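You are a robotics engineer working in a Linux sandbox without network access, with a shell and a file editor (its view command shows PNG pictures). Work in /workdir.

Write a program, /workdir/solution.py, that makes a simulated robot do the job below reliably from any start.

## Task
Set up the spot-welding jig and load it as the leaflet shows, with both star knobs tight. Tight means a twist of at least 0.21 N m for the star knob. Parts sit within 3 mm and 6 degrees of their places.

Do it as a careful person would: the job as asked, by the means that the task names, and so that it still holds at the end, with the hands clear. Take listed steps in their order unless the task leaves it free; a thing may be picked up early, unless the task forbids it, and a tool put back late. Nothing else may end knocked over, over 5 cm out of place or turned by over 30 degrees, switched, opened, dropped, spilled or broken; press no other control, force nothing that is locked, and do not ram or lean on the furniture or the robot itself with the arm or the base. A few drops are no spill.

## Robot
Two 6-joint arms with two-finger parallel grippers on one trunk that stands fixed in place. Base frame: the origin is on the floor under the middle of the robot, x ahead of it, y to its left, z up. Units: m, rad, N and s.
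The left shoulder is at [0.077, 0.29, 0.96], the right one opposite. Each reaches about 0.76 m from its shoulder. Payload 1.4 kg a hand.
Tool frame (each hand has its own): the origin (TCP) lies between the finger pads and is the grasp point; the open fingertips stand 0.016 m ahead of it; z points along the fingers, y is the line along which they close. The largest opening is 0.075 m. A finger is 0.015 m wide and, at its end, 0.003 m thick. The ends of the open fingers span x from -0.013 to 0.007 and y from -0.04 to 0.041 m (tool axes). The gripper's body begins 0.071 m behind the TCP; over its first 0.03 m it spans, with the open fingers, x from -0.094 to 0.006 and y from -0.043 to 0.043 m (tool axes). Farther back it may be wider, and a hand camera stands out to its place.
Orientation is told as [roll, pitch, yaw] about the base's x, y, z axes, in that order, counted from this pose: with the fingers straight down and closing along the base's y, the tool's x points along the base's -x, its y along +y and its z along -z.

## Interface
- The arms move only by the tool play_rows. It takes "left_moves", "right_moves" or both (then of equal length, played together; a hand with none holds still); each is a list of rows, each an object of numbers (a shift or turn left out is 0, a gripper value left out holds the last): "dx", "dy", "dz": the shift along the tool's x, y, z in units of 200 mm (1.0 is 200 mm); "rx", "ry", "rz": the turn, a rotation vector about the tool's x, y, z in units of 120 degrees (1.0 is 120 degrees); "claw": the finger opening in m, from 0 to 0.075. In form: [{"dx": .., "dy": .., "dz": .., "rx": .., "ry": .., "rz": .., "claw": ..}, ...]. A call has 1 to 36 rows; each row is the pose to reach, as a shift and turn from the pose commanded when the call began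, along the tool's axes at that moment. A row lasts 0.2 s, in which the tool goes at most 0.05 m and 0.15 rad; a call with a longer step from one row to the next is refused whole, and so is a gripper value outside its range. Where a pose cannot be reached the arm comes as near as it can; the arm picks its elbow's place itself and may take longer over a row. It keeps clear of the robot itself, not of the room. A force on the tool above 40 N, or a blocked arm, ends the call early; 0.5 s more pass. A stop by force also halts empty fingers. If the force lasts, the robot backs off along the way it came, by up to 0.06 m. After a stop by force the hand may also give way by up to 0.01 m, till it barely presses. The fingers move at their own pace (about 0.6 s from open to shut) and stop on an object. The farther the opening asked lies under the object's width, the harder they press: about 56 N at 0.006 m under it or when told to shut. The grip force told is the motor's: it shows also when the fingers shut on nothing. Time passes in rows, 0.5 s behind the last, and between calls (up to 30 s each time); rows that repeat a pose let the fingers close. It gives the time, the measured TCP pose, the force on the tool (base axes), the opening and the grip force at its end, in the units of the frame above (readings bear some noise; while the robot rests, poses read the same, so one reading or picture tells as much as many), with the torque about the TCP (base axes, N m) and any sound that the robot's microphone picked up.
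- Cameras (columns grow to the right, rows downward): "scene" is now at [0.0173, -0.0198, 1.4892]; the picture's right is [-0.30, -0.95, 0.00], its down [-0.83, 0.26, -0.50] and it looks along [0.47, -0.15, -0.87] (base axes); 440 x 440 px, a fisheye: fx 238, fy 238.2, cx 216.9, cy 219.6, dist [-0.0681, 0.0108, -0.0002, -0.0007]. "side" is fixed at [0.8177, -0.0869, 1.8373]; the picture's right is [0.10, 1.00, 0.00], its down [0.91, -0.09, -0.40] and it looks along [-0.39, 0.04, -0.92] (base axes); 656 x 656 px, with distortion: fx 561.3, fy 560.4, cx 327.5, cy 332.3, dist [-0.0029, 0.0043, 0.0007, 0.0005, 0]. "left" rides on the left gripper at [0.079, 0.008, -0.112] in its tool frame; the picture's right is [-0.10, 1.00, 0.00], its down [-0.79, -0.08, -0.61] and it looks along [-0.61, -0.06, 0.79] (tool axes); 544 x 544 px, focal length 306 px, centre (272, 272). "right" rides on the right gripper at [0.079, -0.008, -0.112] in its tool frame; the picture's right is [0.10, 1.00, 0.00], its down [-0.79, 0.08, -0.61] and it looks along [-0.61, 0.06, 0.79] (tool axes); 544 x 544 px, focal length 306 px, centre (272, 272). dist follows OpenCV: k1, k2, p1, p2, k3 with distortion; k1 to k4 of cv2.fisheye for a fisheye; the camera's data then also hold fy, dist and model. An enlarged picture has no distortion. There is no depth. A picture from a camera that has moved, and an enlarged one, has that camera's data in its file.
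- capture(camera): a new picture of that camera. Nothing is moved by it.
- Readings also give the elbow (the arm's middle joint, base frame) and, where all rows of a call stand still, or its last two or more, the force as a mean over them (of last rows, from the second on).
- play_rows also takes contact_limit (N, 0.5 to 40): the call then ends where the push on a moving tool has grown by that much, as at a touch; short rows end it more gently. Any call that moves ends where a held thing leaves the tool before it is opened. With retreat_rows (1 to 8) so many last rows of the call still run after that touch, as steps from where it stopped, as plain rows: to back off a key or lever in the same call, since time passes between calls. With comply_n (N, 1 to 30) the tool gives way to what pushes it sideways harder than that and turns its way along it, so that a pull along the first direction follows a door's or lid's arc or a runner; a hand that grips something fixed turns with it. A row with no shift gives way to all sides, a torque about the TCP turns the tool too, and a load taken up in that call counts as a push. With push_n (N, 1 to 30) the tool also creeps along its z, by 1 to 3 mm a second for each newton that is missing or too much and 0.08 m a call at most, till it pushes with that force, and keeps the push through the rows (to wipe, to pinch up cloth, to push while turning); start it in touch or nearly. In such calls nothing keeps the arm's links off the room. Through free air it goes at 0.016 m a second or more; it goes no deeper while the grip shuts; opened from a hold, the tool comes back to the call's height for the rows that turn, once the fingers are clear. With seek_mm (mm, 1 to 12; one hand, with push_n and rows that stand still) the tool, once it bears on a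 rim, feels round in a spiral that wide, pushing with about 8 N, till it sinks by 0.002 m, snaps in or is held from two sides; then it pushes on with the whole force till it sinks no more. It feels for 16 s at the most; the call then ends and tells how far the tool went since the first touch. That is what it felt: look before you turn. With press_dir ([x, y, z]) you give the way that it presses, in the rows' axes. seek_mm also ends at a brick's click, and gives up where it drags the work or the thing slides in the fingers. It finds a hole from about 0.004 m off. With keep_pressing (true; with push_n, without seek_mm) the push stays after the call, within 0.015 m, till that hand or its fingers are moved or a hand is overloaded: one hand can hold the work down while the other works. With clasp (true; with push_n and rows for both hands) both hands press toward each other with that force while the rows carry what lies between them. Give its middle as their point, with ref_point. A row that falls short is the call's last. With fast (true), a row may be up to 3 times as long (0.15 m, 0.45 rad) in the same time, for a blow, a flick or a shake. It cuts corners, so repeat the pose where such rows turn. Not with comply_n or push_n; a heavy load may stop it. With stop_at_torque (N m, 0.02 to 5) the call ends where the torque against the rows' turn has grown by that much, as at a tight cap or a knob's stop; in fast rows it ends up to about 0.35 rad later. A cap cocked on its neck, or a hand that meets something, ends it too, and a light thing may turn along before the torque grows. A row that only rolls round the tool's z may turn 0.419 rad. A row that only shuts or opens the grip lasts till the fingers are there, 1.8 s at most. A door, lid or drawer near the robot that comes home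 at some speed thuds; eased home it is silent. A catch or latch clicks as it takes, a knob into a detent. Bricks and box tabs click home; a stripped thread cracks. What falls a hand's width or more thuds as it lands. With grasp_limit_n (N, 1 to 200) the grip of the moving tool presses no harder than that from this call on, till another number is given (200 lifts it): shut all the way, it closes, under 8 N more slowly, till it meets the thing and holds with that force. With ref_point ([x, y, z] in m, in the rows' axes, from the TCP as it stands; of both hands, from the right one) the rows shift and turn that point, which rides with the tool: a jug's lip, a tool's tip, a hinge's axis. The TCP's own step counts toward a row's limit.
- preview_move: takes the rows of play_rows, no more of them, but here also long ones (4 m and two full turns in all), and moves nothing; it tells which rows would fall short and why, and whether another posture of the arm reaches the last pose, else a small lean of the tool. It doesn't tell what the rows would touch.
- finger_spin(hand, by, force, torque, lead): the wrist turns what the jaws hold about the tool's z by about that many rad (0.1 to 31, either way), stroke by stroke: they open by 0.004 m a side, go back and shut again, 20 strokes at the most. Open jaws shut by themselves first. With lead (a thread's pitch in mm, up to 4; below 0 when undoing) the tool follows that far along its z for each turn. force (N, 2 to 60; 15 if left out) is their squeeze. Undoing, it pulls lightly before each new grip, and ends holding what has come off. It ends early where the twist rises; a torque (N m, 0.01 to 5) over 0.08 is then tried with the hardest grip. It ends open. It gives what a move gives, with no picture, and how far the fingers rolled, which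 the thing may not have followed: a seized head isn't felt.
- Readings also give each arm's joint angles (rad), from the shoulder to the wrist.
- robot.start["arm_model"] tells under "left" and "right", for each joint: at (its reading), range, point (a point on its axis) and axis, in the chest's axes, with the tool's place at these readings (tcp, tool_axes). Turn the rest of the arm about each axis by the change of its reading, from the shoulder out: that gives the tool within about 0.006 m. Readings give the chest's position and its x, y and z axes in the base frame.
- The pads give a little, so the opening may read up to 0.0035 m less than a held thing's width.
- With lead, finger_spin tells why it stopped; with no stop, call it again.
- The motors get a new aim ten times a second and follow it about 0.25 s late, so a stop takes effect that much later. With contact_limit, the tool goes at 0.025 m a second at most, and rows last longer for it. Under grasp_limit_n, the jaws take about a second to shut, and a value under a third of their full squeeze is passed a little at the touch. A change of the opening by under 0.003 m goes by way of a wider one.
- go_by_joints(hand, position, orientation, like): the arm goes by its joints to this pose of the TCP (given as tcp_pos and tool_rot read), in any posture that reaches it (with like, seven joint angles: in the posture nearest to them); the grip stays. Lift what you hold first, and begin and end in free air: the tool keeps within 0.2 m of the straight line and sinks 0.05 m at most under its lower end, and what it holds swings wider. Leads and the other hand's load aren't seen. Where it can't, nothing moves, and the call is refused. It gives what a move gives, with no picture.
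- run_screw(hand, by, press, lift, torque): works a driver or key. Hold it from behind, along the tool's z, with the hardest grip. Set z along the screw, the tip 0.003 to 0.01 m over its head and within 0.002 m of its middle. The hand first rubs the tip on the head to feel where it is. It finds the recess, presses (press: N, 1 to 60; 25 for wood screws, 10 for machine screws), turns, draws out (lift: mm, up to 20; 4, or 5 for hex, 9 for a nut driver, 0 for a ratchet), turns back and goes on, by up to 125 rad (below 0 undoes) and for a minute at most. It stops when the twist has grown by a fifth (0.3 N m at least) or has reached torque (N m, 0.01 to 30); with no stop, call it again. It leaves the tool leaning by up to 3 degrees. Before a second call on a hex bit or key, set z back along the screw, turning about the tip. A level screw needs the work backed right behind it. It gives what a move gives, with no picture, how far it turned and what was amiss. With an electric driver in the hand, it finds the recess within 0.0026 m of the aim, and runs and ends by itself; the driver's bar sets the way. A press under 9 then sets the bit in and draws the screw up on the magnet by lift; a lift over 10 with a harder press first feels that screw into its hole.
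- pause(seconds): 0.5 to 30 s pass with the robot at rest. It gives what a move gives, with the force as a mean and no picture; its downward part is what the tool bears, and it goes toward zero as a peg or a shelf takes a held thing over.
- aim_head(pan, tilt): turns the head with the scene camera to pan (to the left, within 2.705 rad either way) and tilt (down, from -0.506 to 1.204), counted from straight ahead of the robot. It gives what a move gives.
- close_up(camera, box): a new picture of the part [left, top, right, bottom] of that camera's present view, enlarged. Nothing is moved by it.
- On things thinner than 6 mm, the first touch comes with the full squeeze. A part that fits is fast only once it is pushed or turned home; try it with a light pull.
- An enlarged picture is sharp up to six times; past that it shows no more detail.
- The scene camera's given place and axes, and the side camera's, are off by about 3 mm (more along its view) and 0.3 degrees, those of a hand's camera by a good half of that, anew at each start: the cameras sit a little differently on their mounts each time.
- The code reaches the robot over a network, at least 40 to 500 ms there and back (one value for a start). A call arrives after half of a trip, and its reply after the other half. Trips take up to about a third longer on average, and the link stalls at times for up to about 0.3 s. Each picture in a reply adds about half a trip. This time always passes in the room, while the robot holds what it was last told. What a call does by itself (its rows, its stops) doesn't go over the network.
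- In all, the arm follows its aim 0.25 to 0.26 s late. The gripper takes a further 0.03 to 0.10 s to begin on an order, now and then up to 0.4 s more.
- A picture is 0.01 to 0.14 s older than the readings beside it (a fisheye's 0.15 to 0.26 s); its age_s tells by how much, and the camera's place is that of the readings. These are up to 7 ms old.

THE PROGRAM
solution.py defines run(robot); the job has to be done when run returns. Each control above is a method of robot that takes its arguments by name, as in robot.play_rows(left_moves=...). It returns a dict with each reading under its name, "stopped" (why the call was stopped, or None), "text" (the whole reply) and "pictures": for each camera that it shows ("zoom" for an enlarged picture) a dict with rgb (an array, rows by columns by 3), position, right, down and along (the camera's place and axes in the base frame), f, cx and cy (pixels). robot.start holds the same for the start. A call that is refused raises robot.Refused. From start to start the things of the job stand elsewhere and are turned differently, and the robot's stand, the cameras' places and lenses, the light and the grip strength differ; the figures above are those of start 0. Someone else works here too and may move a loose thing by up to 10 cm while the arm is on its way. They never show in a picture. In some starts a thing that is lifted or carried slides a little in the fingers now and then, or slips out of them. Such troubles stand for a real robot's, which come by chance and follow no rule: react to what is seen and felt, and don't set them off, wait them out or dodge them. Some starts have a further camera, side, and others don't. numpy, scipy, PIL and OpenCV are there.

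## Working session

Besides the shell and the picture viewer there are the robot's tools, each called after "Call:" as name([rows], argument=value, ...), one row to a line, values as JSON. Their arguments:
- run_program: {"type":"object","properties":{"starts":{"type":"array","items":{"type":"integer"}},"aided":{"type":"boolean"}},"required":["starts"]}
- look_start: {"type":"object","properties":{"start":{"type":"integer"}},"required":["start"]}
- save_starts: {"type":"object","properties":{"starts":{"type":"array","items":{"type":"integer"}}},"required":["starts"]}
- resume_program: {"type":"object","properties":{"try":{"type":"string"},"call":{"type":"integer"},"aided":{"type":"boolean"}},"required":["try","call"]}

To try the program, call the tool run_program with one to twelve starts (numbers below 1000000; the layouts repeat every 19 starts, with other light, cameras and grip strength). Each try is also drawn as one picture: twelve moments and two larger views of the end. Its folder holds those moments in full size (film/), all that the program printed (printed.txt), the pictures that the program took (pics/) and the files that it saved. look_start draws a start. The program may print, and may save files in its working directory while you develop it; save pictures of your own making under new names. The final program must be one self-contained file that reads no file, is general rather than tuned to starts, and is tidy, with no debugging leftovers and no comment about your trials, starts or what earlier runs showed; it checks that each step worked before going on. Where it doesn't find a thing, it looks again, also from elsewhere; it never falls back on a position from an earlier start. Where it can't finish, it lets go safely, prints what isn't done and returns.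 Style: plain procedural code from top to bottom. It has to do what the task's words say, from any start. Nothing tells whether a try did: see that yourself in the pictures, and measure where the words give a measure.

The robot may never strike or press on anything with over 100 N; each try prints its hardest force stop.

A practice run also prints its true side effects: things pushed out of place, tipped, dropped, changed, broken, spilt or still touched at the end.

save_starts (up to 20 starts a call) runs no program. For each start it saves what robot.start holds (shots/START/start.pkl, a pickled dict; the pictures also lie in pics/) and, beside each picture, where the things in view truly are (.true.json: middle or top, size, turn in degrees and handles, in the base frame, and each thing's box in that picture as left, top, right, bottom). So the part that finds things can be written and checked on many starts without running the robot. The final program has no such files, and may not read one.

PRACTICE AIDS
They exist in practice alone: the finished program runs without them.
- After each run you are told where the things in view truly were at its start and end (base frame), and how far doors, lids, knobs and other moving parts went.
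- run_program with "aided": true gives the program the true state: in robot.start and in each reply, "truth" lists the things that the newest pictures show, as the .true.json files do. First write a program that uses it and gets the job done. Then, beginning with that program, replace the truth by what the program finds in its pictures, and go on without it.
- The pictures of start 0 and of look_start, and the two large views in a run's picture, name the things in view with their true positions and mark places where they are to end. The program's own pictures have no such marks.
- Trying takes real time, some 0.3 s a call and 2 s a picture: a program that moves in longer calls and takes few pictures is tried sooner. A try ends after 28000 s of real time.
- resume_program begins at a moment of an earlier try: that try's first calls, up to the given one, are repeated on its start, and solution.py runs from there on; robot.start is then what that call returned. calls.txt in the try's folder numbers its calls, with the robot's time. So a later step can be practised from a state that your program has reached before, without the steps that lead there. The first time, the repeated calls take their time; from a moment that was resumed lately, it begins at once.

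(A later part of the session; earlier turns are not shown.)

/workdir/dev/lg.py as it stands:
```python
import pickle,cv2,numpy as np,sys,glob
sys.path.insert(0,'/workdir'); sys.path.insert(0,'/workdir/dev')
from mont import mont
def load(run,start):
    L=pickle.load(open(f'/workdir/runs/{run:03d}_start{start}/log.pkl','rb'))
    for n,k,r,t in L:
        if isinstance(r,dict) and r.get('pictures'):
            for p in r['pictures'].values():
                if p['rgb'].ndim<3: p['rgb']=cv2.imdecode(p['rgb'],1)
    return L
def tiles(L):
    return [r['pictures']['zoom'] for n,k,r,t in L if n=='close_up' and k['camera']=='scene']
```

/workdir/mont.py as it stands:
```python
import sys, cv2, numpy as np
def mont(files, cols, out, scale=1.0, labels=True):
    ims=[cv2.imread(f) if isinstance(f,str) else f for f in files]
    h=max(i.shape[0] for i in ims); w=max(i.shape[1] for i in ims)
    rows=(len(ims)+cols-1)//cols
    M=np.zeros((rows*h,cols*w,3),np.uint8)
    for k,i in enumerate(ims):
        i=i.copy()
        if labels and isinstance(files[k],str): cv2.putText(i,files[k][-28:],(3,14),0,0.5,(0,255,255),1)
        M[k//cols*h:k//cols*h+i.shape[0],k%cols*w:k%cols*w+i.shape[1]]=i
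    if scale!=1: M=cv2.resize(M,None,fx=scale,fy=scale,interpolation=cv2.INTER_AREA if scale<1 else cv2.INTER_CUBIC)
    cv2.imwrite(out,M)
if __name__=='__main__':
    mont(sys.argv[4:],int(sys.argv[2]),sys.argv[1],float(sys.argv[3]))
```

```bash
cd /workdir; cat src/p7_act.py; cat dev/debug.py; cat build.py
```

```text
# ---------------------------------------------------------------- moving the arms over the table

def travel(arm, T, load=(), claw=None):
    """Goes up, across and down to T, at the least height at which the hand and its load pass freely."""
    gap = max(finger_gap(arm), claw or 0)
    points = np.vstack([body_skin(arm, gap), finger_skin(gap)[::3], np.reshape(load, (-1, 3))])
    ends, ways = np.array([where(arm), T]), []
    inward = unit((arm.base - ends[:, :3, 3]) * (1, 1, 0))
    for pull, height in [(pull, height) for pull in (0, 0.06, 0.12) for height in (0.1, 0.125, 0.15, 0.19, 0.24)]:
        rise = frame(np.maximum(job.table + height - ends[:, 2, 3], 0)[:, None] * Z)
        corners = joints_for(arm, np.vstack([rise @ ends, frame(pull * inward) @ rise @ ends]))[0][[0, 2, 3, 1]]
        corners = corners.clip(arm.limits[:, 0] + 0.02, arm.limits[:, 1] - 0.02) + arm.sag
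        poses = true_pose(arm, np.vstack([np.linspace(a, b, 30) for a, b in zip(corners, corners[1:])]) - arm.sag, arm.errors)
        ways.append((10 * (clearance(poses, points, 10) < 0.01).sum() + (clearance(poses, points, 20) < 0.02).sum(), corners))
        if ways[-1][0] == 0:
            break
    corners = min(ways, key=lambda way: way[0])[1]
    path = joint_path(arm, aimed(arm), corners[0], 0.025) + [corners[0]]
    for a, b in zip(corners, corners[1:]):
        path += joint_path(arm, a, b) if norm(a - b) > 0 else []
    path += [corners[-1]] + joint_path(arm, corners[-1], joints_for(arm, T)[0] + arm.sag, 0.02)
    return play(arm, path + path[-1:], claw)


def park(arm):
    """Swings the arm aside, out of the head's view and the other arm's way."""
    if arm.parked:
        return
    a = 85 * DEG * arm.side
    T = tool_pose(arm.base * (1, 1, 0) + (0.21 * np.cos(a), 0.21 * np.sin(a), 0.99), a, 0.0)
    if job.heights:
        travel(arm, T)
    else:
        play(arm, joint_path(arm, aimed(arm), solve(arm, T)[0]))
    arm.parked = norm(offset(where(arm), T)[:3]) < 0.05
    if arm.sightings:
        calibrate(arm)


def sight_jig(arm, view, load=()):
    """The jig's pose as the hand's camera sees it, or None."""
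    pins = [part for part in job.parts if part.seated and part.kind in POSTS]
    others = [part for part in job.parts if part not in pins and part is not job.held]
    hidden = solids_of(things(others)[1:] + list(load))
    items = [(sh, inv(job.plate) @ T) for sh, T in things(pins)]
    wrist, rough = frame(apply(view.tool, -arm.tcp)), len(arm.sightings) < 2
    for wide in (1, 1, 1.5) if rough else (0.15, 0.4):
        start = search(PLATE, job.plate, view, wrist, doubt(12, 10, 2.5, 2.5) * wide, (10, 7, 5, 3, 2)[0 if wide > 0.3 else 3:],
                       hidden + solids_of(things(pins)[1:]), 4000 if rough else 600)[0]
        fit = refine(items, job.plate, [view], frame(view.tool[:3, 3]), doubt(12, 10, 2.5, 2.5) * wide, start, hidden)
        if fit.share > 0.7 and fit.count > 60:
            note_sighting(arm, view, fit)
            return fit.T
    return None


def learn_arm(arm):
    """Calibrates an arm by looking at the plate from several postures."""
    spread = RANDOM.uniform((-0.3, -0.4, 0.13, -2.3, -0.5), (0.15, 0.4, 0.2, 2.3, 0.8), (6000, 5))
    poses = tool_pose(job.plate[:3, 3] + spread[:, :3], spread[:, 3], spread[:, 4])
    q, slack = solve(arm, poses)
    seen = apply(inv(poses @ arm.mount), apply(job.plate, PLATE.edges[::20, :3]))
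    u, v = seen[..., 0] / np.abs(seen[..., 2]), seen[..., 1] / np.abs(seen[..., 2])
    shown = ((np.abs(u) < 0.8) & (v > -0.8) & (v < -0.1) & (seen[..., 2] > 0) & (seen[..., 2] < 0.36)).mean(1)
    good = (slack > 0.15) & (shown > 0.4) & (poses[:, 0, 3] > 0.25)
    good[good] = clearance(poses[good], np.vstack([body_skin(arm, 0.075), finger_skin(0.075)]) * 1.25, 20) > 0.035
    poses, q, novelty = poses[good], q[good] * (2, 2, 1, 1, 1.5, 0.7), shown[good]
    for _ in range(9):
        if len(arm.sightings) >= 5 or not good.any():
            break
        i = novelty.argmax()
        novelty = np.minimum(norm(q - q[i]), novelty if arm.sightings else np.inf)
        if travel(arm, poses[i], claw=0.075) and sight_jig(arm, hand_view(arm)) is not None:
            calibrate(arm)
    return len(arm.sightings) >= 3


# ---------------------------------------------------------------- taking and setting down a part

def look_at(part, view, sigma, hidden):
    """Fits a part in a hand's view, in all of its six freedoms; None if it isn't there."""
    pivot = frame(centre_of(part.shape, part.T))
    start = search(part.shape, part.T, view, pivot, sigma, (5, 3, 2), hidden, 800)[0]
    fit = refine([(part.shape, np.eye(4))], part.T, [view], pivot, sigma, start, hidden)
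    return fit.T if fit.share > 0.62 and fit.count > 25 else None


def scenery(part):
    return solids_of(things([other for other in job.parts if other is not part]))


def in_hand(arm, part, held, view):
    """The part's pose in the tool's frame, fitted near the pose held; None if it is gone."""
    for slide in (1, 3):
        sigma = np.array([2 * slide * MM, 1.2 * MM, 2 * slide * MM, 0.8 * DEG, 3 * slide * DEG, 0.8 * DEG])
        T = view.tool @ held
        start = search(part.shape, T, view, view.tool, sigma, (6, 4, 2), (), 800)[0]
        fit = refine([(part.shape, np.eye(4))], T, [view], view.tool, sigma, start)
        if fit.share > 0.7 and fit.count > 25:
            return inv(view.tool) @ fit.T
    return None


def gripping(arm, grasp):
    return grasp.width - 6 * MM < finger_gap(arm) < grasp.width + 5 * MM


def let_go(arm, gap):
    """Stops pressing, opens the fingers and rises clear of the part."""
    arm.sag, arm.lead, job.held = np.zeros(6), np.zeros(6), None
    play(arm, joint_path(arm, aimed(arm), joints_now(arm), 0.01))
    set_fingers(arm, gap)
    T = where(arm)
    arm.lead = -FRICTION * np.sign(joints_for(arm, T)[0] - joints_for(arm, lifted(T, 3 * MM))[0])
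    path = upright_path(arm, T, 0, 0.015, 0.005) + upright_path(arm, T, 0.015, HOVER, 0.015)
    play(arm, path + path[-1:])


def take(hop):
    """Grips the part and lifts it; gives its pose in the tool's frame, or None."""
    part, pick, arm = hop.part, hop.pick, hop.pick.arm
    part.T = T = pick.T
    map_heights(job.parts)
    if not travel(arm, lifted(T @ pick.G, HOVER), claw=pick.gap):
        return None
    T = look_at(part, hand_view(arm), doubt(4, 2, 0.4, 2.5 if turnable(part) else 0), scenery(part))
    if T is None or norm(offset(T, part.T)[:2]) > 12 * MM:
        return None
    tool = T @ pick.G
    path = run_in(arm, lifted(tool, 30 * MM), aimed(arm)) + upright_path(arm, tool, 30 * MM, 1 * MM, 4 * MM)
    if play(arm, path + path[-1:]) and offset(where(arm), tool)[2] < 6 * MM:
        if norm(offset(where(arm), tool)[:3]) > 2.5 * MM:
            settle(arm, tool, 2 * MM, 2)
        set_fingers(arm, 0, 5)
        if gripping(arm, pick.grasp):
            job.held, tool = part, where(arm)
            path = upright_path(arm, tool, 0, 0.02, 0.005) + upright_path(arm, tool, 0.02, HOVER + 5 * MM, 0.01)
            play(arm, path + path[-1:])
            held = in_hand(arm, part, inv(pick.grasp.G), hand_view(arm))
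            if held is not None and gripping(arm, pick.grasp):
                return held
            play(arm, upright_path(arm, tool, HOVER, 2 * MM, 0.008))
    let_go(arm, pick.gap)
    return None


def best_put(arm, part, held, places, gap):
    """Of these places and their likenesses, the one that the part as it is held can best be put to."""
    poses = (places[:, None] @ likenesses(part.shape)).reshape(-1, 4, 4)
    cost = pose_costs(arm, lifted(poses @ inv(held), 2 * MM), gap, -0.015)
    return poses[cost.argmin()] if np.isfinite(cost).any() else None


def press_home(arm, tool, depth):
    """Lowers the part over its pins or into its hole, feeling around if it doesn't go down."""
    if not settle(arm, lifted(tool, depth + 4 * MM), 0.9 * MM):
        return False
    path = upright_path(arm, tool, depth + 4 * MM, max(depth - 5 * MM, 0), 1.5 * MM)
    path += upright_path(arm, tool, max(depth - 5 * MM, 0), -3 * MM, 3 * MM)
    play(arm, path + path[-1:])
    for radius in (2.5, 4, 5.5) if depth > 5 * MM else ():
        left = offset(where(arm), tool)[2]
        if left < 2.5 * MM:
            break
        a = np.linspace(0, 4 * np.pi, 25)[1:]
        around = np.c_[np.cos(a) * 1.3, np.sin(a), 0 * a] @ rot(Z * joints_now(arm)[0]).T * radius * MM
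        shifts = np.vstack([around, (0, 0, 0)]) + Z * (left - 7 * MM)
        play(arm, list(joints_for(arm, frame(shifts) @ tool)[0] + arm.sag) + upright_path(arm, tool, left - 7 * MM, -3 * MM, 3 * MM))
    return offset(where(arm), tool)[2] < 2.5 * MM


def put(hop, held, goal, depth):
    """Carries the part to the goal and sets it there, still in the grip; gives the pose held, or None."""
    arm, part = hop.pick.arm, hop.part
    travel(arm, lifted(goal @ inv(held), HOVER), apply(held, part.shape.edges[::3, :3]))
    target = goal
    for _ in range(5):
        tool = target @ inv(held)
        settle(arm, lifted(tool, depth + 14 * MM), 2.5 * MM, 2)
        view = hand_view(arm)
        held = in_hand(arm, part, held, view)
        if held is None or not gripping(arm, hop.pick.grasp):
            return None
        jig = sight_jig(arm, view, [(part.shape, view.tool @ held)]) if depth else None
        target = target if jig is None else jig @ inv(job.plate) @ goal
        change = offset(target @ inv(held), tool)
        if norm(change[:3]) < 4 * MM and norm(change[3:]) < 2.5 * DEG and press_home(arm, target @ inv(held), depth):
            return held
    return None


def slot(x, y, z, yaw=0):
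    return frame(np.array((x, y, z)) * MM) @ turn(Z, yaw * DEG)


# The leaflet's steps: kind of part, its places on the plate, and how deep it goes over its guide.
STEPS = [("gold", [slot(x, y, -14) for x in (-50, 50) for y in (-50, 50)], 14 * MM),
         ("copper", [slot(0, y, -14) for y in (-50, 50)], 14 * MM),
         ("black", [slot(0, y, -14) for y in (-100, 100)], 14 * MM),
         ("panel", [slot(0, 0, 28)], 14 * MM),
         ("channel", [slot(0, y, 29.2) for y in (-50, 50)], 13 * MM),
         ("strap", [slot(0, 133 * s, 29.2, 90 * s) for s in (-1, 1)], 22.5 * MM),
         ("knob", [slot(0, 136 * s, 50) for s in (-1, 1)], 2 * MM)]


def screw_down(hop, held):
    return True


def carry_out(hop, goals, depth):
    """Makes one hop; True if the part is then seated on the jig."""
    arm, part = hop.pick.arm, hop.part
    held = take(hop)
    if held is None:
        return False
    map_heights([other for other in job.parts if other is not part])
    goal = best_put(arm, part, held, hop.put.T[None], hop.put.gap)
    final = hop.goal is not None and goal is not None
    if goal is None:
        goal = best_put(arm, part, held, np.vstack([free_places(part), part.T[None]]), hop.put.gap)
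    goal = part.T if goal is None else goal
    held = put(hop, held, goal, depth * final)
    if held is not None and final and part.kind == "knob":
        screw_down(hop, held)
    let_go(arm, hop.put.gap)
    part.T = goal
    if held is not None and final:
        view = hand_view(arm)
        T = look_at(part, view, doubt(1.5, 3, 1.5, 1.5 if turnable(part) else 0), scenery(part))
        part.seated = T is not None and norm(offset(T, goal)[:3]) < 4 * MM
    map_heights(job.parts)
    return part.seated


def do_step(kind, slots, depth):
    goals = [job.plate @ place for place in slots]
    for _ in range(6 * len(slots) + 4):
        loose = [part for part in job.parts if part.kind == kind and not part.seated]
        hops = [hop for hop in (plan_hop(part, np.array(goals), False) for part in loose) if hop]
        if min([hop.cost for hop in hops] + [np.inf]) > 5:
            hops = [hop for hop in (plan_hop(part, np.array(goals), True) for part in loose) if hop]
        if hops:
            hop = min(hops, key=lambda hop: hop.cost)
            map_heights(job.parts)
            if learn_arm(hop.pick.arm) and carry_out(hop, goals, depth):
                goals.pop(hop.goal)
        survey()
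        if not goals:
            return True
    return False


def run(robot):
    job.robot, job.reply = robot, robot.start
    job.parts, job.held, job.heights, job.levelling = [], None, {}, np.eye(4)
    job.arms = [make_arm(name, robot.start) for name in ("left", "right")]
    call("aim_head", pan=0.0, tilt=1.035)
    if not find_plate(overview()):
        print("Nothing is done: the jig's plate was not found.")
        return
    survey()
    for kind, slots, depth in STEPS:
        if not do_step(kind, slots, depth):
            print("Not done from this step on:", kind)
            return


import os as _os, time as _tm, pickle as _pk, traceback as _tb
np.set_printoptions(precision=2,suppress=True,linewidth=200)
_D=Record(n=0,pics=0,t0=_tm.time(),depth=0,k=0,fit=None,calls=[])
_os.makedirs('dbg',exist_ok=True)
def _log(*a):
    with open('log.txt','a') as f: f.write('%4d %5.0f '%(_D.n,job.reply.get('time',0))+' '*_D.depth+' '.join(str(x) for x in a)+'\n')
def _mm(d): return (d*np.r_[[1000]*3,[57.3]*3][:len(d)]).round(1)
def _draw(view,items,tag,hidden=()):
    img=view.rgb[:,:,::-1].astype(np.uint8).copy(); sc=2 if view.size[0]<600 else 1
    img=cv2.resize(img,None,fx=sc,fy=sc,interpolation=cv2.INTER_CUBIC)
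    for sh,T in items:
        e=outline(sh,T,view,hidden)
        for p in ((project(view,apply(T,e[:,:3]))+.5)*sc-.5 if len(e) else ()): cv2.circle(img,(int(p[0]*16),int(p[1]*16)),10,(0,255,0),-1,cv2.LINE_AA,4)
    _D.k+=1; cv2.imwrite('dbg/%04d_%03d_%s.jpg'%(_D.n,_D.k,tag),img,[cv2.IMWRITE_JPEG_QUALITY,80])
def _wrap(name,after=None,before=None,nest=True):
    if name not in globals(): return
    f=globals()[name]
    def g(*a,**k):
        if before: before(*a,**k)
        _D.depth+=nest
        try: r=f(*a,**k)
        finally: _D.depth-=nest
        if after: after(r,*a,**k)
        return r
    globals()[name]=g
def _call(r,name,**k):
    _D.n+=1
    if r.get('stopped'): _log('STOP',name,r['stopped'])
    tx=r.get('text',''); extra=[l for l in tx.split('\n') if any(w in l.lower() for w in('sound','heard','thud','click','crack','short','slip'))]
    if extra: _log('TEXT',' | '.join(extra)[:300])
    _D.calls.append((_D.n,name,k,{a:b for a,b in r.items() if a!='pictures'},{c:{a:b for a,b in p.items() if a!='rgb'} for c,p in r.get('pictures',{}).items()}))
_wrap('call',_call,nest=False)
def _ref(r,items,T,views,pivot,sigma,start=None,hidden=(),**k): _D.fit=r; _D.items=items; _D.hidden=hidden
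_wrap('refine',_ref,nest=False)
def _fs(): return 'share %.2f n %d'%(_D.fit.share,_D.fit.count)
def _sj(r,arm,view,load=()):
    P=frame(view.tool[:3,3]); _log('jig',arm.name,None if r is None else _mm(offset(r@inv(job.plate)@P,P)),_fs())
    _draw(view,[(sh,_D.fit.T@p) for sh,p in _D.items],'jig',_D.hidden)
_wrap('sight_jig',_sj)
def _la(r,part,view,*a):
    _log('look',part.kind,None if r is None else _mm(offset(r,part.T)),_fs()); _draw(view,[(part.shape,_D.fit.T)],'look',_D.hidden)
_wrap('look_at',_la)
def _ih(r,arm,part,held,view):
    _log('inhand',None if r is None else _mm(offset(r,held)),_fs(),'gap %.1f'%(finger_gap(arm)*1000)); _draw(view,[(part.shape,_D.fit.T)],'hand')
_wrap('in_hand',_ih)
_wrap('settle',lambda r,arm,T,*a:_log('settle',_mm(offset(where(arm),T)),'sag',(arm.sag*1000).round()))
_wrap('press_home',lambda r,arm,T,*a:_log('home',r,_mm(offset(where(arm),T)),'F',job.reply[arm.name+'_force']))
_wrap('set_fingers',lambda r,arm,g,*a:_log('fingers',round(g*1000),'->',round(finger_gap(arm)*1000,1),job.reply[arm.name+'_finger_force']))
def _desc(c):
    T=c.T@c.G; return '%s %s yaw%d p%d s%d'%(c.arm.name,T[:3,3].round(3),round(np.arctan2(-T[0,1],T[1,1])/DEG),round(np.arctan2(-T[2,0],-T[2,2])/DEG),round(np.arcsin(T[2,1])/DEG))
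def _co(hop,*a):
    _log('HOP',hop.part.kind,_desc(hop.pick),'->',_desc(hop.put),'goal',hop.goal,'cost %.1f'%hop.cost,'w %.0f'%(hop.pick.grasp.width*1000),'real %.0f'%(_tm.time()-_D.t0))
_wrap('carry_out',lambda r,*a:_log('RESULT',r),_co)
def _ov(r): _D.view=r
_wrap('overview',_ov)
def _sv(r):
    _log('survey lack',lacking(),' '.join('%s%s%.2f'%(q.kind[:3],'_' if q.T[2,2]<.5 else ':',q.rating) for q in job.parts if not q.seated and q.rating<.9))
    _draw(_D.view,things(job.parts),'survey')
    st={k:v for k,v in vars(job).items() if k not in('robot','reply','heights','top','strange','parts','arms')}
    st['parts']=[{k:v for k,v in vars(q).items() if k!='shape'} for q in job.parts]; st['arms']=[dict(vars(a)) for a in job.arms]
    st['top']=np.packbits(job.top); st['strange']=cv2.imencode('.png',(job.strange*500).astype(np.uint8))[1]
    _pk.dump(st,open('dbg/state_%04d.pkl'%_D.n,'wb'))
_wrap('survey',_sv)
_run=run
def run(robot):
    try: _run(robot)
    except Exception: _log(_tb.format_exc()); raise
    finally: _log('END real %.0f'%(_tm.time()-_D.t0)); _pk.dump(_D.calls,open('calls.pkl','wb'))
import sys,glob
src=''.join(open(f).read() for f in sorted(glob.glob('/workdir/src/p*.py')))
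extra=''.join(open(f).read() for f in sys.argv[1:])
open('/workdir/solution.py','w').write(src.rstrip('\n')+'\n'+extra)
open('/workdir/dev/sol.py','w').write(src)
```

```bash
cd /workdir; ls runs; cat runs/009_start3/log.txt | cut -c1-190
```

```text
002_start0
003_start5
004_start0
004_start3
004_start8
005_start3
005_start8
006_start3
007_start1
007_start10
007_start11
007_start14
007_start17
007_start18
007_start2
007_start4
007_start5
007_start6
007_start7
007_start9
008_start1
008_start2
009_start3
009_start9
  11     8 survey lack ['strap'] cop:0.79
  13    24 jig left [-1.7 -5.3  7.1 -0.3 -0.8 -2.4] share 0.93 n 1032
  15    28 jig left [-2.7  2.3 -1.3  0.5  0.6  0.1] share 0.95 n 960
  17    33 jig left [-2.3  1.9 -0.6  0.2  0.5 -0.1] share 0.93 n 843
  19    40 jig left [-1.8 -0.2  1.1 -0.4  0.3  0.3] share 0.99 n 541
  21    46 jig left [-0.2  0.6  0.5 -0.   0.1 -0. ] share 0.91 n 563
  21    46 HOP gold left [0.29 0.35 0.77] yaw15 p0 s0 -> left [0.41 0.05 0.77] yaw-120 p0 s0 goal 1 cost 1.6 w 25 real 57
  23    50  look gold [ 1.1  0.5 -1.4  0.1  0.1 -0. ] share 0.94 n 124
  25    56  fingers 0 -> 23.9 58.5
  27    58  inhand [-0.4 -0.8 -0.2 -0.1  0.1  0. ] share 0.93 n 86 gap 23.9
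  29    64  settle [-1.   1.  -2.3  0.5  0.2  0.1] sag [ 1. -2. -1. -1. -3. -2.]
  30    64  inhand [ 0.3 -0.   0.4 -0.1  1.1  0. ] share 0.90 n 86 gap 23.9
  30    64  jig left [-0.6 -1.9  0.2  0.  -0.  -0.1] share 0.87 n 452
  31    66   settle [-0.4  0.8 -1.7  0.2  0.2  0. ] sag [ 0. -5. -0. -1. -3. -1.]
  32    70  home True [ 0.9  0.2 -1.2  0.1 -0.1  0. ] F [-1.4, 1.2, 1.7]
  34    72  fingers 38 -> 37.6 0.1
  36    74  look gold [ 1.  -0.5 -0.5 -0.5  0.1  0. ] share 0.97 n 119
  36    74 RESULT True
  41    80 survey lack ['strap'] cop:0.80
  41    80 HOP gold left [0.43 0.41 0.77] yaw-60 p0 s0 -> left [ 0.41 -0.05  0.77] yaw60 p0 s0 goal 0 cost 1.7 w 25 real 103
  43    89  look gold [ 1.7 -1.7 -1.6  0.1  0.   0. ] share 0.97 n 124
  45    95  fingers 0 -> 23.9 58.6
  47    98  inhand [ 1.4 -0.6  0.1 -0.4  0.2 -0. ] share 0.94 n 87 gap 23.9
  49   105  settle [-0.5  1.5 -2.8  0.2 -0.  -0.1] sag [-0.  1. -7.  5. -2.  1.]
  50   105  inhand [ 0.3  0.   0.   0.   0.9 -0. ] share 0.95 n 87 gap 23.9
  50   105  jig left [-0.1 -0.7  0.6 -0.1  0.1 -0.1] share 0.89 n 612
  53   112   settle [-0.3  0.8 -2.2  0.2  0.3 -0.2] sag [ -0. -10.  -1.  -2.  -4.   1.]
  54   116  home True [ 0.8 -0.3 -0.8  0.1 -0.1 -0.2] F [0.0, 0.8, -0.8]
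  56   118  fingers 38 -> 37.8 0.0
  58   120  look gold [ 1.4  0.1 -0.2 -0.3 -0.   0. ] share 0.95 n 118
  58   120 RESULT True
  63   127 survey lack ['strap'] cop:0.80
  63   127 HOP gold left [0.59 0.2  0.77] yaw105 p-10 s0 -> left [0.51 0.05 0.77] yaw-135 p-10 s0 goal 1 cost 2.0 w 25 real 162
  65   135  look gold [ 1.6  0.5 -1.4 -0.1  0.  -0. ] share 0.96 n 117
  67   141  settle [ 0.2 -0.4  0.9  0.1 -0.2  0. ] sag [ 1.  2. -2.  2. -1. -1.]
  68   143  fingers 0 -> 23.8 59.1
  70   146  inhand [ 1.3 -0.8  0.4  0.   1.  -0. ] share 0.97 n 80 gap 23.8
  73   153  settle [-0.2  1.1 -2.6  0.3  0.1 -0.1] sag [ 1. -3. -3.  1. -9. -1.]
  74   153  inhand [ 0.2 -0.1  0.   0.   0.4  0. ] share 0.93 n 80 gap 23.8
  74   153  jig left [ 0.2 -1.3  0.8 -0.1 -0.2 -0.1] share 0.84 n 564
  76   158   settle [-0.3  0.4 -0.3  0.   0.1 -0.1] sag [-1. -4. -4.  1. -8.  0.]
  77   161  home True [ 0.7  0.2 -1.8 -0.1 -0.2 -0.2] F [0.2, 0.8, 1.4]
  79   163  fingers 38 -> 37.9 0.2
  81   166  look gold [ 1.5  0.5  0.4  0.1  0.1 -0. ] share 0.96 n 117
  81   166 RESULT True
  86   172 survey lack ['strap'] cop:0.80
  86   172 HOP gold left [0.61 0.29 0.77] yaw0 p27 s0 -> left [ 0.51 -0.05  0.77] yaw-45 p27 s0 goal 0 cost 2.9 w 25 real 220
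  88   180  look gold [ 2.7 -0.5 -0.3 -0.   0.2  0. ] share 0.95 n 124
  90   186  settle [ 1.4  0.2  2.7 -0.2 -0.5 -0. ] sag [-1.  3. -2.  3.  2.  0.]
  91   188  fingers 0 -> 23.9 58.5
  93   190  inhand [ 2.5 -0.7  1.2 -0.2  0.9  0.1] share 0.98 n 94 gap 23.9
  94   194  STOP play_rows stopped in row 16 (left hand): the held thing left the tool; the commanded pose is now the measured one
  96   201  settle [ 2.2  0.5  2.2  0.1 -0.3 -0. ] sag [-4.  1.  4.  1. -4.  3.]
  97   201  inhand None share 0.27 n 41 gap 0.0
  99   204  fingers 38 -> 37.8 0.0
 100   206 RESULT False
 105   213 survey lack ['strap'] cop:0.80
 109   213 survey lack ['strap'] cop:0.79 gol_0.90
 113   213 survey lack ['strap'] cop:0.80
 117   213 survey lack ['strap'] cop:0.80
 121   213 survey lack ['strap'] cop:0.83
 125   213 survey lack ['strap'] cop:0.80
 129   213 survey lack ['strap'] cop:0.80
 133   213 survey lack ['strap'] cop:0.80 gol_0.90
 137   213 survey lack ['strap'] cop:0.80
 141   213 survey lack ['strap'] cop:0.80
 145   213 survey lack ['strap'] cop:0.79
 149   213 survey lack ['strap'] cop:0.80
 153   213 survey lack ['strap'] cop:0.81
 157   213 survey lack ['strap'] cop:0.80
 161   213 survey lack ['strap'] cop:0.80
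 165   213 survey lack ['strap'] cop:0.80
 169   213 survey lack ['strap'] cop:0.80
 173   213 survey lack ['strap'] cop:0.80
 177   213 survey lack ['strap'] cop:0.79
 181   213 survey lack ['strap'] cop:0.80
 185   213 survey lack ['strap'] cop:0.79
 189   213 survey lack ['strap'] cop:0.79
 193   213 survey lack ['strap'] cop:0.80
 197   213 survey lack ['strap'] cop:0.81
 201   213 survey lack ['strap'] cop:0.79
 201   213 END real 432
```

```bash
cd /workdir; cat runs/009_start9/log.txt | cut -c1-190; ls runs/009_start3/ runs/009_start3/dbg
```

```text
  11     8 survey lack [] 
  13    21 jig left [-0.9 -6.5  2.2 -1.  -1.  -0.3] share 0.87 n 1034
  15    26 jig left [ 2.4  3.1  0.8 -0.2  0.1  0.1] share 0.94 n 694
  17    32 jig left [ 1.   3.6 -1.9  0.8  0.2 -0.1] share 0.89 n 952
  19    36 jig left [ 1.1 -2.2  1.3 -0.2  0.2 -0.2] share 0.89 n 887
  21    44 jig left [-0.5  1.1 -0.4  0.3  0.2  0.1] share 0.92 n 477
  21    44 HOP gold left [0.33 0.58 0.78] yaw-60 p-20 s0 -> left [0.41 0.15 0.78] yaw-120 p-20 s0 goal 1 cost 0.8 w 25 real 58
  23    51  look gold [ 0.1  2.2 -0.2  0.  -0.1 -0. ] share 0.93 n 116
  25    56  fingers 0 -> 24.2 60.0
  27    59  inhand [ 1.   0.2 -0.2 -0.2  0.7 -0.1] share 0.87 n 93 gap 24.2
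  29    65  settle [-1.7  0.3 -2.9 -0.2  0.4  0. ] sag [-0. -2. -3.  3.  3.  0.]
  30    65  inhand [ 0.3  0.2 -0.1 -0.2  0.4 -0.1] share 0.91 n 93 gap 24.2
  30    65  jig left [ 0.2 -1.   0.1 -0.   0.1 -0.2] share 0.87 n 509
  32    70   settle [-0.1 -0.5 -0.8 -0.2 -0.   0.1] sag [ 0. -5. -5.  6.  8. -2.]
  33    73  home True [ 0.6 -0.4 -0.8 -0.1 -0.2  0.1] F [0.7, -0.6, 1.3]
  35    76  fingers 38 -> 37.9 0.0
  37    78  look gold [ 0.6  1.  -0.9 -0.  -0.1 -0. ] share 0.96 n 116
  37    78 RESULT True
  42    85 survey lack [] 
  42    85 HOP gold left [0.3  0.35 0.78] yaw15 p0 s0 -> left [0.41 0.05 0.78] yaw-120 p0 s0 goal 0 cost 1.6 w 25 real 111
  44    91  look gold [ 0.8  0.3 -0.6  0.  -0.1 -0. ] share 0.94 n 124
  46    96  fingers 0 -> 24.0 59.9
  48    98  inhand [ 0.2  0.6  5.4 -0.1 -2.   0. ] share 0.78 n 92 gap 23.9
  50   106  settle [-1.   0.7 -1.6 -0.1  0.3  0.1] sag [-1. -0. -3.  2.  2. -1.]
  51   106  inhand [-1.5 -0.2  4.1 -0.   0.9  0. ] share 0.98 n 95 gap 23.9
  51   106  jig left [-0.9 -0.3 -0.2 -0.2  0.  -0.1] share 0.85 n 547
  52   109  settle [-1.2  0.3 -4.4  0.3  0.2 -0.1] sag [ 0. -5. -4.  5.  1. -1.]
  53   109  inhand [-0.5 -0.1  1.2  0.   0.3  0. ] share 0.97 n 97 gap 23.9
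  53   109  jig left [-0.5  0.2 -0.3 -0.1  0.   0. ] share 0.86 n 547
  54   111   settle [ 0.1 -0.6  0.9 -0.2 -0.2  0.3] sag [ 1. -3. -6.  7.  2. -3.]
  56   121  home True [-0.3 -1.4 -0.8 -0.1  0.3 -0.3] F [-2.4, 1.4, 1.2]
  58   123  fingers 38 -> 37.7 0.0
  60   125  look gold [-0.2  1.2 -0.8 -0.  -0.1 -0. ] share 0.95 n 118
  60   125 RESULT True
  65   133 survey lack [] 
  65   133 HOP gold left [0.62 0.14 0.78] yaw105 p-20 s0 -> left [0.51 0.15 0.78] yaw-120 p-20 s0 goal 1 cost 2.8 w 25 real 177
  67   140  look gold [ 1.6 -1.3 -1.8  0.  -0.2  0. ] share 0.93 n 116
  69   146  fingers 0 -> 24.0 60.3
  71   148  inhand [ 1.6  0.3  1.  -0.2 -0.1 -0.1] share 0.88 n 93 gap 24.0
  75   161  settle [-0.6 -0.6 -1.5 -0.2  0.2  0.2] sag [-0. -5. -5.  3.  8. -2.]
  76   161  inhand [-0.   0.6 -0.1 -0.7 -0.  -0.2] share 0.85 n 92 gap 24.0
  76   161  jig left [ 0.5 -0.9  0.2  0.2  0.  -0.1] share 0.87 n 511
  77   164   settle [ 0.4 -0.4 -0.5 -0.3 -0.   0.1] sag [-0. -5. -5.  4. 10. -2.]
  78   167  home True [ 0.5 -0.7 -0.3 -0.4 -0.2 -0. ] F [0.8, -0.5, 2.3]
  80   169  fingers 38 -> 37.7 0.0
  82   171  look gold [ 1.2  1.3 -0.8 -0.7 -0.1 -0. ] share 0.91 n 115
  82   171 RESULT True
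  87   179 survey lack [] 
  87   179 HOP gold left [0.65 0.31 0.78] yaw-45 p34 s0 -> left [0.51 0.06 0.78] yaw-30 p34 s0 goal 0 cost 3.8 w 25 real 232
  89   186  look gold [ 2.  -2.3 -1.   0.1  0.2 -0. ] share 0.96 n 125
  91   192  settle [ 0.3  0.7  0.4  0.  -0.2  0.2] sag [-0.  3. -6.  5. -1. -2.]
  92   194  fingers 0 -> 23.5 59.9
  94   196  inhand [ 1.2  0.1 -0.1  0.1  0.6 -0. ] share 0.96 n 95 gap 23.5
  97   206  settle [-1.5  2.1 -3.7  0.4  0.4  0. ] sag [-2. -3. -8. -3. -1.  2.]
  98   206  inhand [ 0.   0.  -0.   0.   0.1 -0. ] share 0.92 n 95 gap 23.5
  98   206  jig left [-0.9 -1.7  0.  -0.1 -0.1 -0.1] share 0.86 n 515
 100   211   settle [ 0.  -0.8  1.8 -0.3  0.1  0. ] sag [ -2.  -4.  -5. -11.   1.   0.]
 101   214  home True [ 2.  -1.3 -0.8 -0.1 -0.5  0.2] F [-0.3, 0.5, 2.4]
 103   216  fingers 38 -> 37.8 0.1
 105   218  look gold [ 0.9 -0.6 -0.   0.1  0.4 -0. ] share 0.97 n 105
 105   218 RESULT True
 110   224 survey lack [] 
 110   224 END real 296
runs/009_start3/:
calls.pkl
calls.txt
dbg
film
film.png
log.txt
pics
printed.txt
solution.py

runs/009_start3/dbg:
0011_001_survey.jpg
0013_002_jig.jpg
0015_003_jig.jpg
0017_004_jig.jpg
0019_005_jig.jpg
0021_006_jig.jpg
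0023_007_look.jpg
0027_008_hand.jpg
0030_009_hand.jpg
0030_010_jig.jpg
0036_011_look.jpg
0041_012_survey.jpg
0043_013_look.jpg
0047_014_hand.jpg
0050_015_hand.jpg
0050_016_jig.jpg
0058_017_look.jpg
0063_018_survey.jpg
0065_019_look.jpg
0070_020_hand.jpg
0074_021_hand.jpg
0074_022_jig.jpg
0081_023_look.jpg
0086_024_survey.jpg
0088_025_look.jpg
0093_026_hand.jpg
0097_027_hand.jpg
0105_028_survey.jpg
0109_029_survey.jpg
0113_030_survey.jpg
0117_031_survey.jpg
0121_032_survey.jpg
0125_033_survey.jpg
0129_034_survey.jpg
0133_035_survey.jpg
0137_036_survey.jpg
0141_037_survey.jpg
0145_038_survey.jpg
0149_039_survey.jpg
0153_040_survey.jpg
0157_041_survey.jpg
0161_042_survey.jpg
0165_043_survey.jpg
0169_044_survey.jpg
0173_045_survey.jpg
0177_046_survey.jpg
0181_047_survey.jpg
0185_048_survey.jpg
0189_049_survey.jpg
0193_050_survey.jpg
0197_051_survey.jpg
0201_052_survey.jpg
state_0011.pkl
state_0041.pkl
state_0063.pkl
state_0086.pkl
state_0105.pkl
state_0109.pkl
state_0113.pkl
state_0117.pkl
state_0121.pkl
state_0125.pkl
state_0129.pkl
state_0133.pkl
state_0137.pkl
state_0141.pkl
state_0145.pkl
state_0149.pkl
state_0153.pkl
state_0157.pkl
state_0161.pkl
state_0165.pkl
state_0169.pkl
state_0173.pkl
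state_0177.pkl
state_0181.pkl
state_0185.pkl
state_0189.pkl
state_0193.pkl
state_0197.pkl
state_0201.pkl
```

View /workdir/runs/009_start3/dbg/0109_029_survey.jpg

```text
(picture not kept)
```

```bash
cd /workdir; cat runs/009_start3/printed.txt; sed -n 88,102p runs/009_start3/calls.txt | cut -c1-200; python3 - <<'E'
import pickle
c=pickle.load(open('runs/009_start3/calls.pkl','rb'))
for n,name,k,r,p in c:
    if n in (93,94,95): print(n,name,r['text'][:1500]); print()
E
```

```text
Not done from this step on: gold
88 179.8 s capture
89 183.5 s play_rows
90 185.8 s play_rows
91 187.6 s play_rows
92 190.1 s play_rows
93 190.2 s capture
94 194.1 s play_rows
95 198.6 s play_rows
96 200.8 s play_rows
97 201.0 s capture
98 202.1 s play_rows
99 203.8 s play_rows
100 206.1 s play_rows
101 212.8 s play_rows
102 212.9 s close_up
93 capture taken

94 play_rows time: 194.1
left_tcp_pos: [0.5504, 0.0637, 0.9648]
left_tool_rot: [0.016, -0.463, -0.397]
left_force: [0.5, -0.4, 0.6]
left_wrist_torque: [-0.07, 0.02, 0.0]
left_finger_gap: 0.0
left_finger_force: 45.9
left_joint angles: [0.457, 1.047, 0.0, 0.323, 1.309, 1.614, 0.054]
left_elbow: [0.2842, 0.1889, 1.0908]
right_tcp_pos: [0.0777, -0.5086, 0.99]
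right_tool_rot: [0.0, 0.002, -1.487]
right_force: [-0.3, -0.6, -1.1]
right_wrist_torque: [0.02, 0.0, 0.01]
right_finger_gap: 0.0751
right_finger_force: 0.0
right_joint angles: [-1.487, -0.07, 0.0, 1.854, 1.36, 1.571, 0.0]
right_elbow: [0.0598, -0.3016, 1.2259]
left joints allow a turn about the tool's z of: [2.094, -1.92]
chest position: [-0.0001, 0.0001, 0.96]
chest axes: [[1.0, 0.0, 0.0], [0.0, 1.0, 0.0], [0.0, 0.0, 1.0]]
head pan, tilt: [0.0, 1.035]
stopped in row 16 (left hand): the held thing left the tool; the commanded pose is now the measured one

95 play_rows time: 198.6
left_tcp_pos: [0.5104, -0.0508, 0.8112]
left_tool_rot: [0.026, -0.513, -0.56]
left_force: [-5.9, 5.2, 1.7]
left_wrist_torque: [-0.05, -0.01, -0.05]
left_finger_gap: 0.0
left_finger_force: 45.3
left_joint angles: [0.679, 1.028, 0.0, 0.997, 0.609, 1.655, 0.103]
left_elbow: [0.2535, 0.1443, 1.0937]
right_tcp_pos: [0.0778, -0.5086, 0.99]
right_tool_rot: [0.0, 0.0, -1.487]
right_force: [-0.5, 0.0, -0.2]
right_wrist_torque: [0.04, -0.03, -0.01]
right_finger_gap: 0.0751
right_finger_force: 0.1
right_joint angles: [-1.487, -0.07, 0.0, 1.854, 1.36, 1.571, 0.0]
right_elbow: [0.0591, -0.3033, 1.2246]
left joints allow a turn about the tool's z of: [2.094, -1.92]
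chest position: [-0.0001, 0.0001, 0.96]
chest axes: [[1.0, 0.0, 0.0], [0.0, 1.0, 0.0], [0.0, 0.0, 1.0]]
head pan, tilt: [0.0, 1.035]
```

```bash
cd /workdir; cat dev/tt.py dev/t9.py dev/t12.py; ls runs/009_start3/pics | head -20; ls runs/009_start3/pics | wc -l; cat runs/009_start3/pics/$(ls runs/009_start3/pics | grep json | head -8 | tail -1)
```

```text
import sys,time; sys.path.insert(0,'/workdir/dev')
from lg import *
import sol
from sol import *
np.set_printoptions(precision=2,suppress=True,linewidth=170)
S12=[1,2,4,6,7,10,11,14,17,18,9,5]
def pano(L):
    T=tiles(L); return {**T[0],**stitched([T[i] for i in (1,2,5,6,0,3,4,7)])}
def draw(view,items,scale=2,img=None,hidden=(),col=(0,255,0)):
    if img is None: img=cv2.resize(view.rgb[:,:,::-1].astype(np.uint8),None,fx=scale,fy=scale,interpolation=cv2.INTER_CUBIC)
    for sh,T in items:
        e=outline(sh,T,view,hidden)
        if len(e):
            for p in (project(view,apply(T,e[:,:3]))+.5)*scale-.5: cv2.circle(img,(int(p[0]*16),int(p[1]*16)),8,col,-1,cv2.LINE_AA,4)
    return img
KIND={'locating post':'gold','rest post':'black','backing post':'copper','ribbed panel':'panel','steel channel':'channel','clamp strap':'strap','star knob':'knob','blue post holder':'holder'}
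def truth_pose(t,table):
    k=KIND[t['name']]; c=np.array(t['centre']); yaw=t['yaw']*DEG+{'panel':90,'channel':0,'holder':90,'knob':30}.get(k,0)*DEG
    if k=='channel': yaw+=0 if t['size'][0]>t['size'][1] else 90*DEG
    return k,frame((c[0],c[1],table))@turn(Z,yaw),abs(t.get('tilt',0))>20
from tt import *
ims=[]
for s in [int(a) for a in sys.argv[1:]] or S12:
    L=load(7,s); p=pano(L); v=make_view(p,camera_pose(p)); t=time.time(); job.parts=[]
    assert find_plate(v); t1=time.time()
    col=colour_maps(v); map_table(v,col,[]); t2=time.time(); detect(v,col); map_table(v,col,job.parts)
    print(s,'t',round(t1-t,1),round(t2-t1,1),round(time.time()-t2,1),'lack',lacking(),' '.join('%s%s%.2f'%(q.kind[:3],'_' if q.T[2,2]<.5 else ':',q.rating) for q in job.parts))
    for tr in L[0][2]['truth']:
        if tr['name'] in KIND:
            k,T,ly=truth_pose(tr,job.table); c=[q for q in job.parts if q.kind==k and norm(centre_of(q.shape,q.T)[:2]-T[:2,3])<.016 and (q.T[2,2]<.5)==ly]
            if not c or (SHAPES[k].turns and abs(wrapped(heading(c[0].T)-heading(T),2*np.pi/SHAPES[k].turns))>.12): print('   MISS',k,tr['centre'],ly,c and (heading(c[0].T)/DEG,heading(T)/DEG))
    im=draw(v,things(job.parts),1); m=np.dstack([job.top*90,job.strange*800,job.strange*800]).clip(0,255).astype(np.uint8)[::-1,::-1]
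    ims.append(np.hstack([im[:,200:1560],cv2.resize(m,(880,440))]))
mont(ims[:4],1,'/workdir/v/a.png',.8)
from tt import *
def slot(x,y,z,yaw=0): return frame(np.array((x,y,z))*MM)@turn(Z,yaw*DEG)
STEPS=[("gold",[slot(x,y,-14) for x in(-50,50) for y in(-50,50)]),("copper",[slot(0,y,-14) for y in(-50,50)]),("black",[slot(0,y,-14) for y in(-100,100)]),
("panel",[slot(0,0,28)]),("channel",[slot(0,y,29.2) for y in(-50,50)]),("strap",[slot(0,133*s,29.2,90*s) for s in(-1,1)]),("knob",[slot(0,136*s,51) for s in(-1,1)])]
def world(s,dx=0):
    st=pickle.load(open(f'/workdir/shots/{s}/start.pkl','rb')); job.reply=st
    job.arms=[make_arm(n,st) for n in('left','right')]
    for a in job.arms: a.errors[10]=dx
    tr=json.load(open(glob.glob(f'/workdir/shots/{s}/pics/*scene*.true.json')[0])); tr=tr['things'] if isinstance(tr,dict) else tr
    h=[t for t in tr if t['name'].startswith('blue')][0]['centre']
    job.table=.74; job.plate=frame(({6:.507,14:.507,17:.557}.get(s,.457),{11:0,18:.2}.get(s,round((h[1]-.275)*20)/20),.758)); job.parts=[]
    for t in tr:
        if t['name'] in KIND:
            k,T,ly=truth_pose(t,.74)
            if ly: T=resting(SHAPES[k],ON_SIDE,*T[:2,3],{4:85,5:89,7:88,10:-13,11:-92,18:-8}[s]*DEG,.74)
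            job.parts.append(Record(kind=k,shape=SHAPES[k],T=T,seated=False))
    g=np.stack(np.meshgrid(np.arange(500)*CELL,np.arange(1000)*CELL-1-job.plate[1,3],indexing='ij'))
    leaf=(g[0]>job.plate[0,3]+.25)&(abs(g[1]-.05)<.23)
    job.top=((g[0]>.233)&(abs(g[1])<.64)&~leaf).astype(np.uint8); job.strange=((leaf|((abs(g[1])>.73)&(g[0]>.22)))*TALL).astype(np.float32)
import json
def desc(c):
    T=c.T@c.G; return '%s p%d s%d'%(c.arm.name[0],round(np.arctan2(-T[2,0],-T[2,2])/DEG),round(np.arcsin(T[2,1])/DEG))
if __name__=='__main__':
  for s in [int(a) for a in sys.argv[2:]] or range(19):
    world(s,float(sys.argv[1])); t=time.time(); out=[]; n=0
    if lacking(): print('lack',lacking())
    for kind,slots in STEPS:
        slots=[job.plate@x for x in slots]; k=0
        while slots and k<12:
            k+=1; P=[p for p in job.parts if p.kind==kind and not p.seated]
            H=[h for h in(plan_hop(p,np.array(slots),False) for p in P) if h]
            if not H or min(h.cost for h in H)>5: H=[h for h in(plan_hop(p,np.array(slots),True) for p in P) if h]
            if not H:
                out.append('FAIL:%s%s'%(kind,[p.T[:2,3].round(3).tolist() for p in P]))
                for p,x in zip(P,slots): p.T=x; p.seated=True
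                break
            h=min(H,key=lambda h:h.cost); h.part.T=h.put.T; n+=1
            if h.goal is not None: slots.pop(h.goal); h.part.seated=True
            if h.goal is None or h.cost>4: out.append('%s(%s>%s%s %.1f)'%(kind[:3],desc(h.pick),desc(h.put)[2:-3],'' if h.goal is not None else '*',h.cost))
    print(s,n,'hops',round(time.time()-t),'s',' '.join(out),flush=True)
000_left.json
000_left.png
000_right.json
000_right.png
000_scene.json
000_scene.png
000_side.json
000_side.png
005_zoom.json
005_zoom.png
006_zoom.json
006_zoom.png
007_zoom.json
007_zoom.png
008_zoom.json
008_zoom.png
009_zoom.json
009_zoom.png
010_zoom.json
010_zoom.png
288
{"position": [0.0215, 0.0, 1.4904], "right": [0.0008, -1.0, 0.0], "down": [-0.8596, -0.0007, -0.511], "along": [0.511, 0.0004, -0.8596], "f": 681.5, "cx": 836.6, "cy": 219.8, "age_s": 0.244}
```

```bash
cd /workdir; head -14 runs/009_start3/calls.txt; ls runs/009_start3/pics | grep png | tr '\n' ' ' | cut -c1-700; cat dev/lg.py
```

```text
1 1.4 s aim_head
2 4.5 s play_rows
3 8.4 s play_rows
4 8.6 s close_up
5 8.8 s close_up
6 9.0 s close_up
7 9.2 s close_up
8 10.6 s close_up
9 10.8 s close_up
10 11.0 s close_up
11 11.3 s close_up
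12 23.5 s play_rows
13 23.6 s capture
14 28.0 s play_rows
000_left.png 000_right.png 000_scene.png 000_side.png 005_zoom.png 006_zoom.png 007_zoom.png 008_zoom.png 009_zoom.png 010_zoom.png 011_zoom.png 012_zoom.png 015_left.png 017_left.png 020_left.png 023_left.png 026_left.png 028_left.png 033_left.png 037_left.png 044_left.png 047_zoom.png 048_zoom.png 049_zoom.png 050_zoom.png 053_left.png 058_left.png 062_left.png 072_left.png 075_zoom.png 076_zoom.png 077_zoom.png 078_zoom.png 081_left.png 087_left.png 092_left.png 100_left.png 103_zoom.png 104_zoom.png 105_zoom.png 106_zoom.png 108_left.png 114_left.png 119_left.png 125_zoom.png 126_zoom.png 127_zoom.png 128_zoom.png 129_zoom.png 130_zoom.png 131_zoom.png 132_zoom.png 133_zoom.png 135_zoom.
import pickle,cv2,numpy as np,sys,glob
sys.path.insert(0,'/workdir'); sys.path.insert(0,'/workdir/dev')
from mont import mont
def load(run,start):
    L=pickle.load(open(f'/workdir/runs/{run:03d}_start{start}/log.pkl','rb'))
    for n,k,r,t in L:
        if isinstance(r,dict) and r.get('pictures'):
            for p in r['pictures'].values():
                if p['rgb'].ndim<3: p['rgb']=cv2.imdecode(p['rgb'],1)
    return L
def tiles(L):
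    return [r['pictures']['zoom'] for n,k,r,t in L if n=='close_up' and k['camera']=='scene']
```

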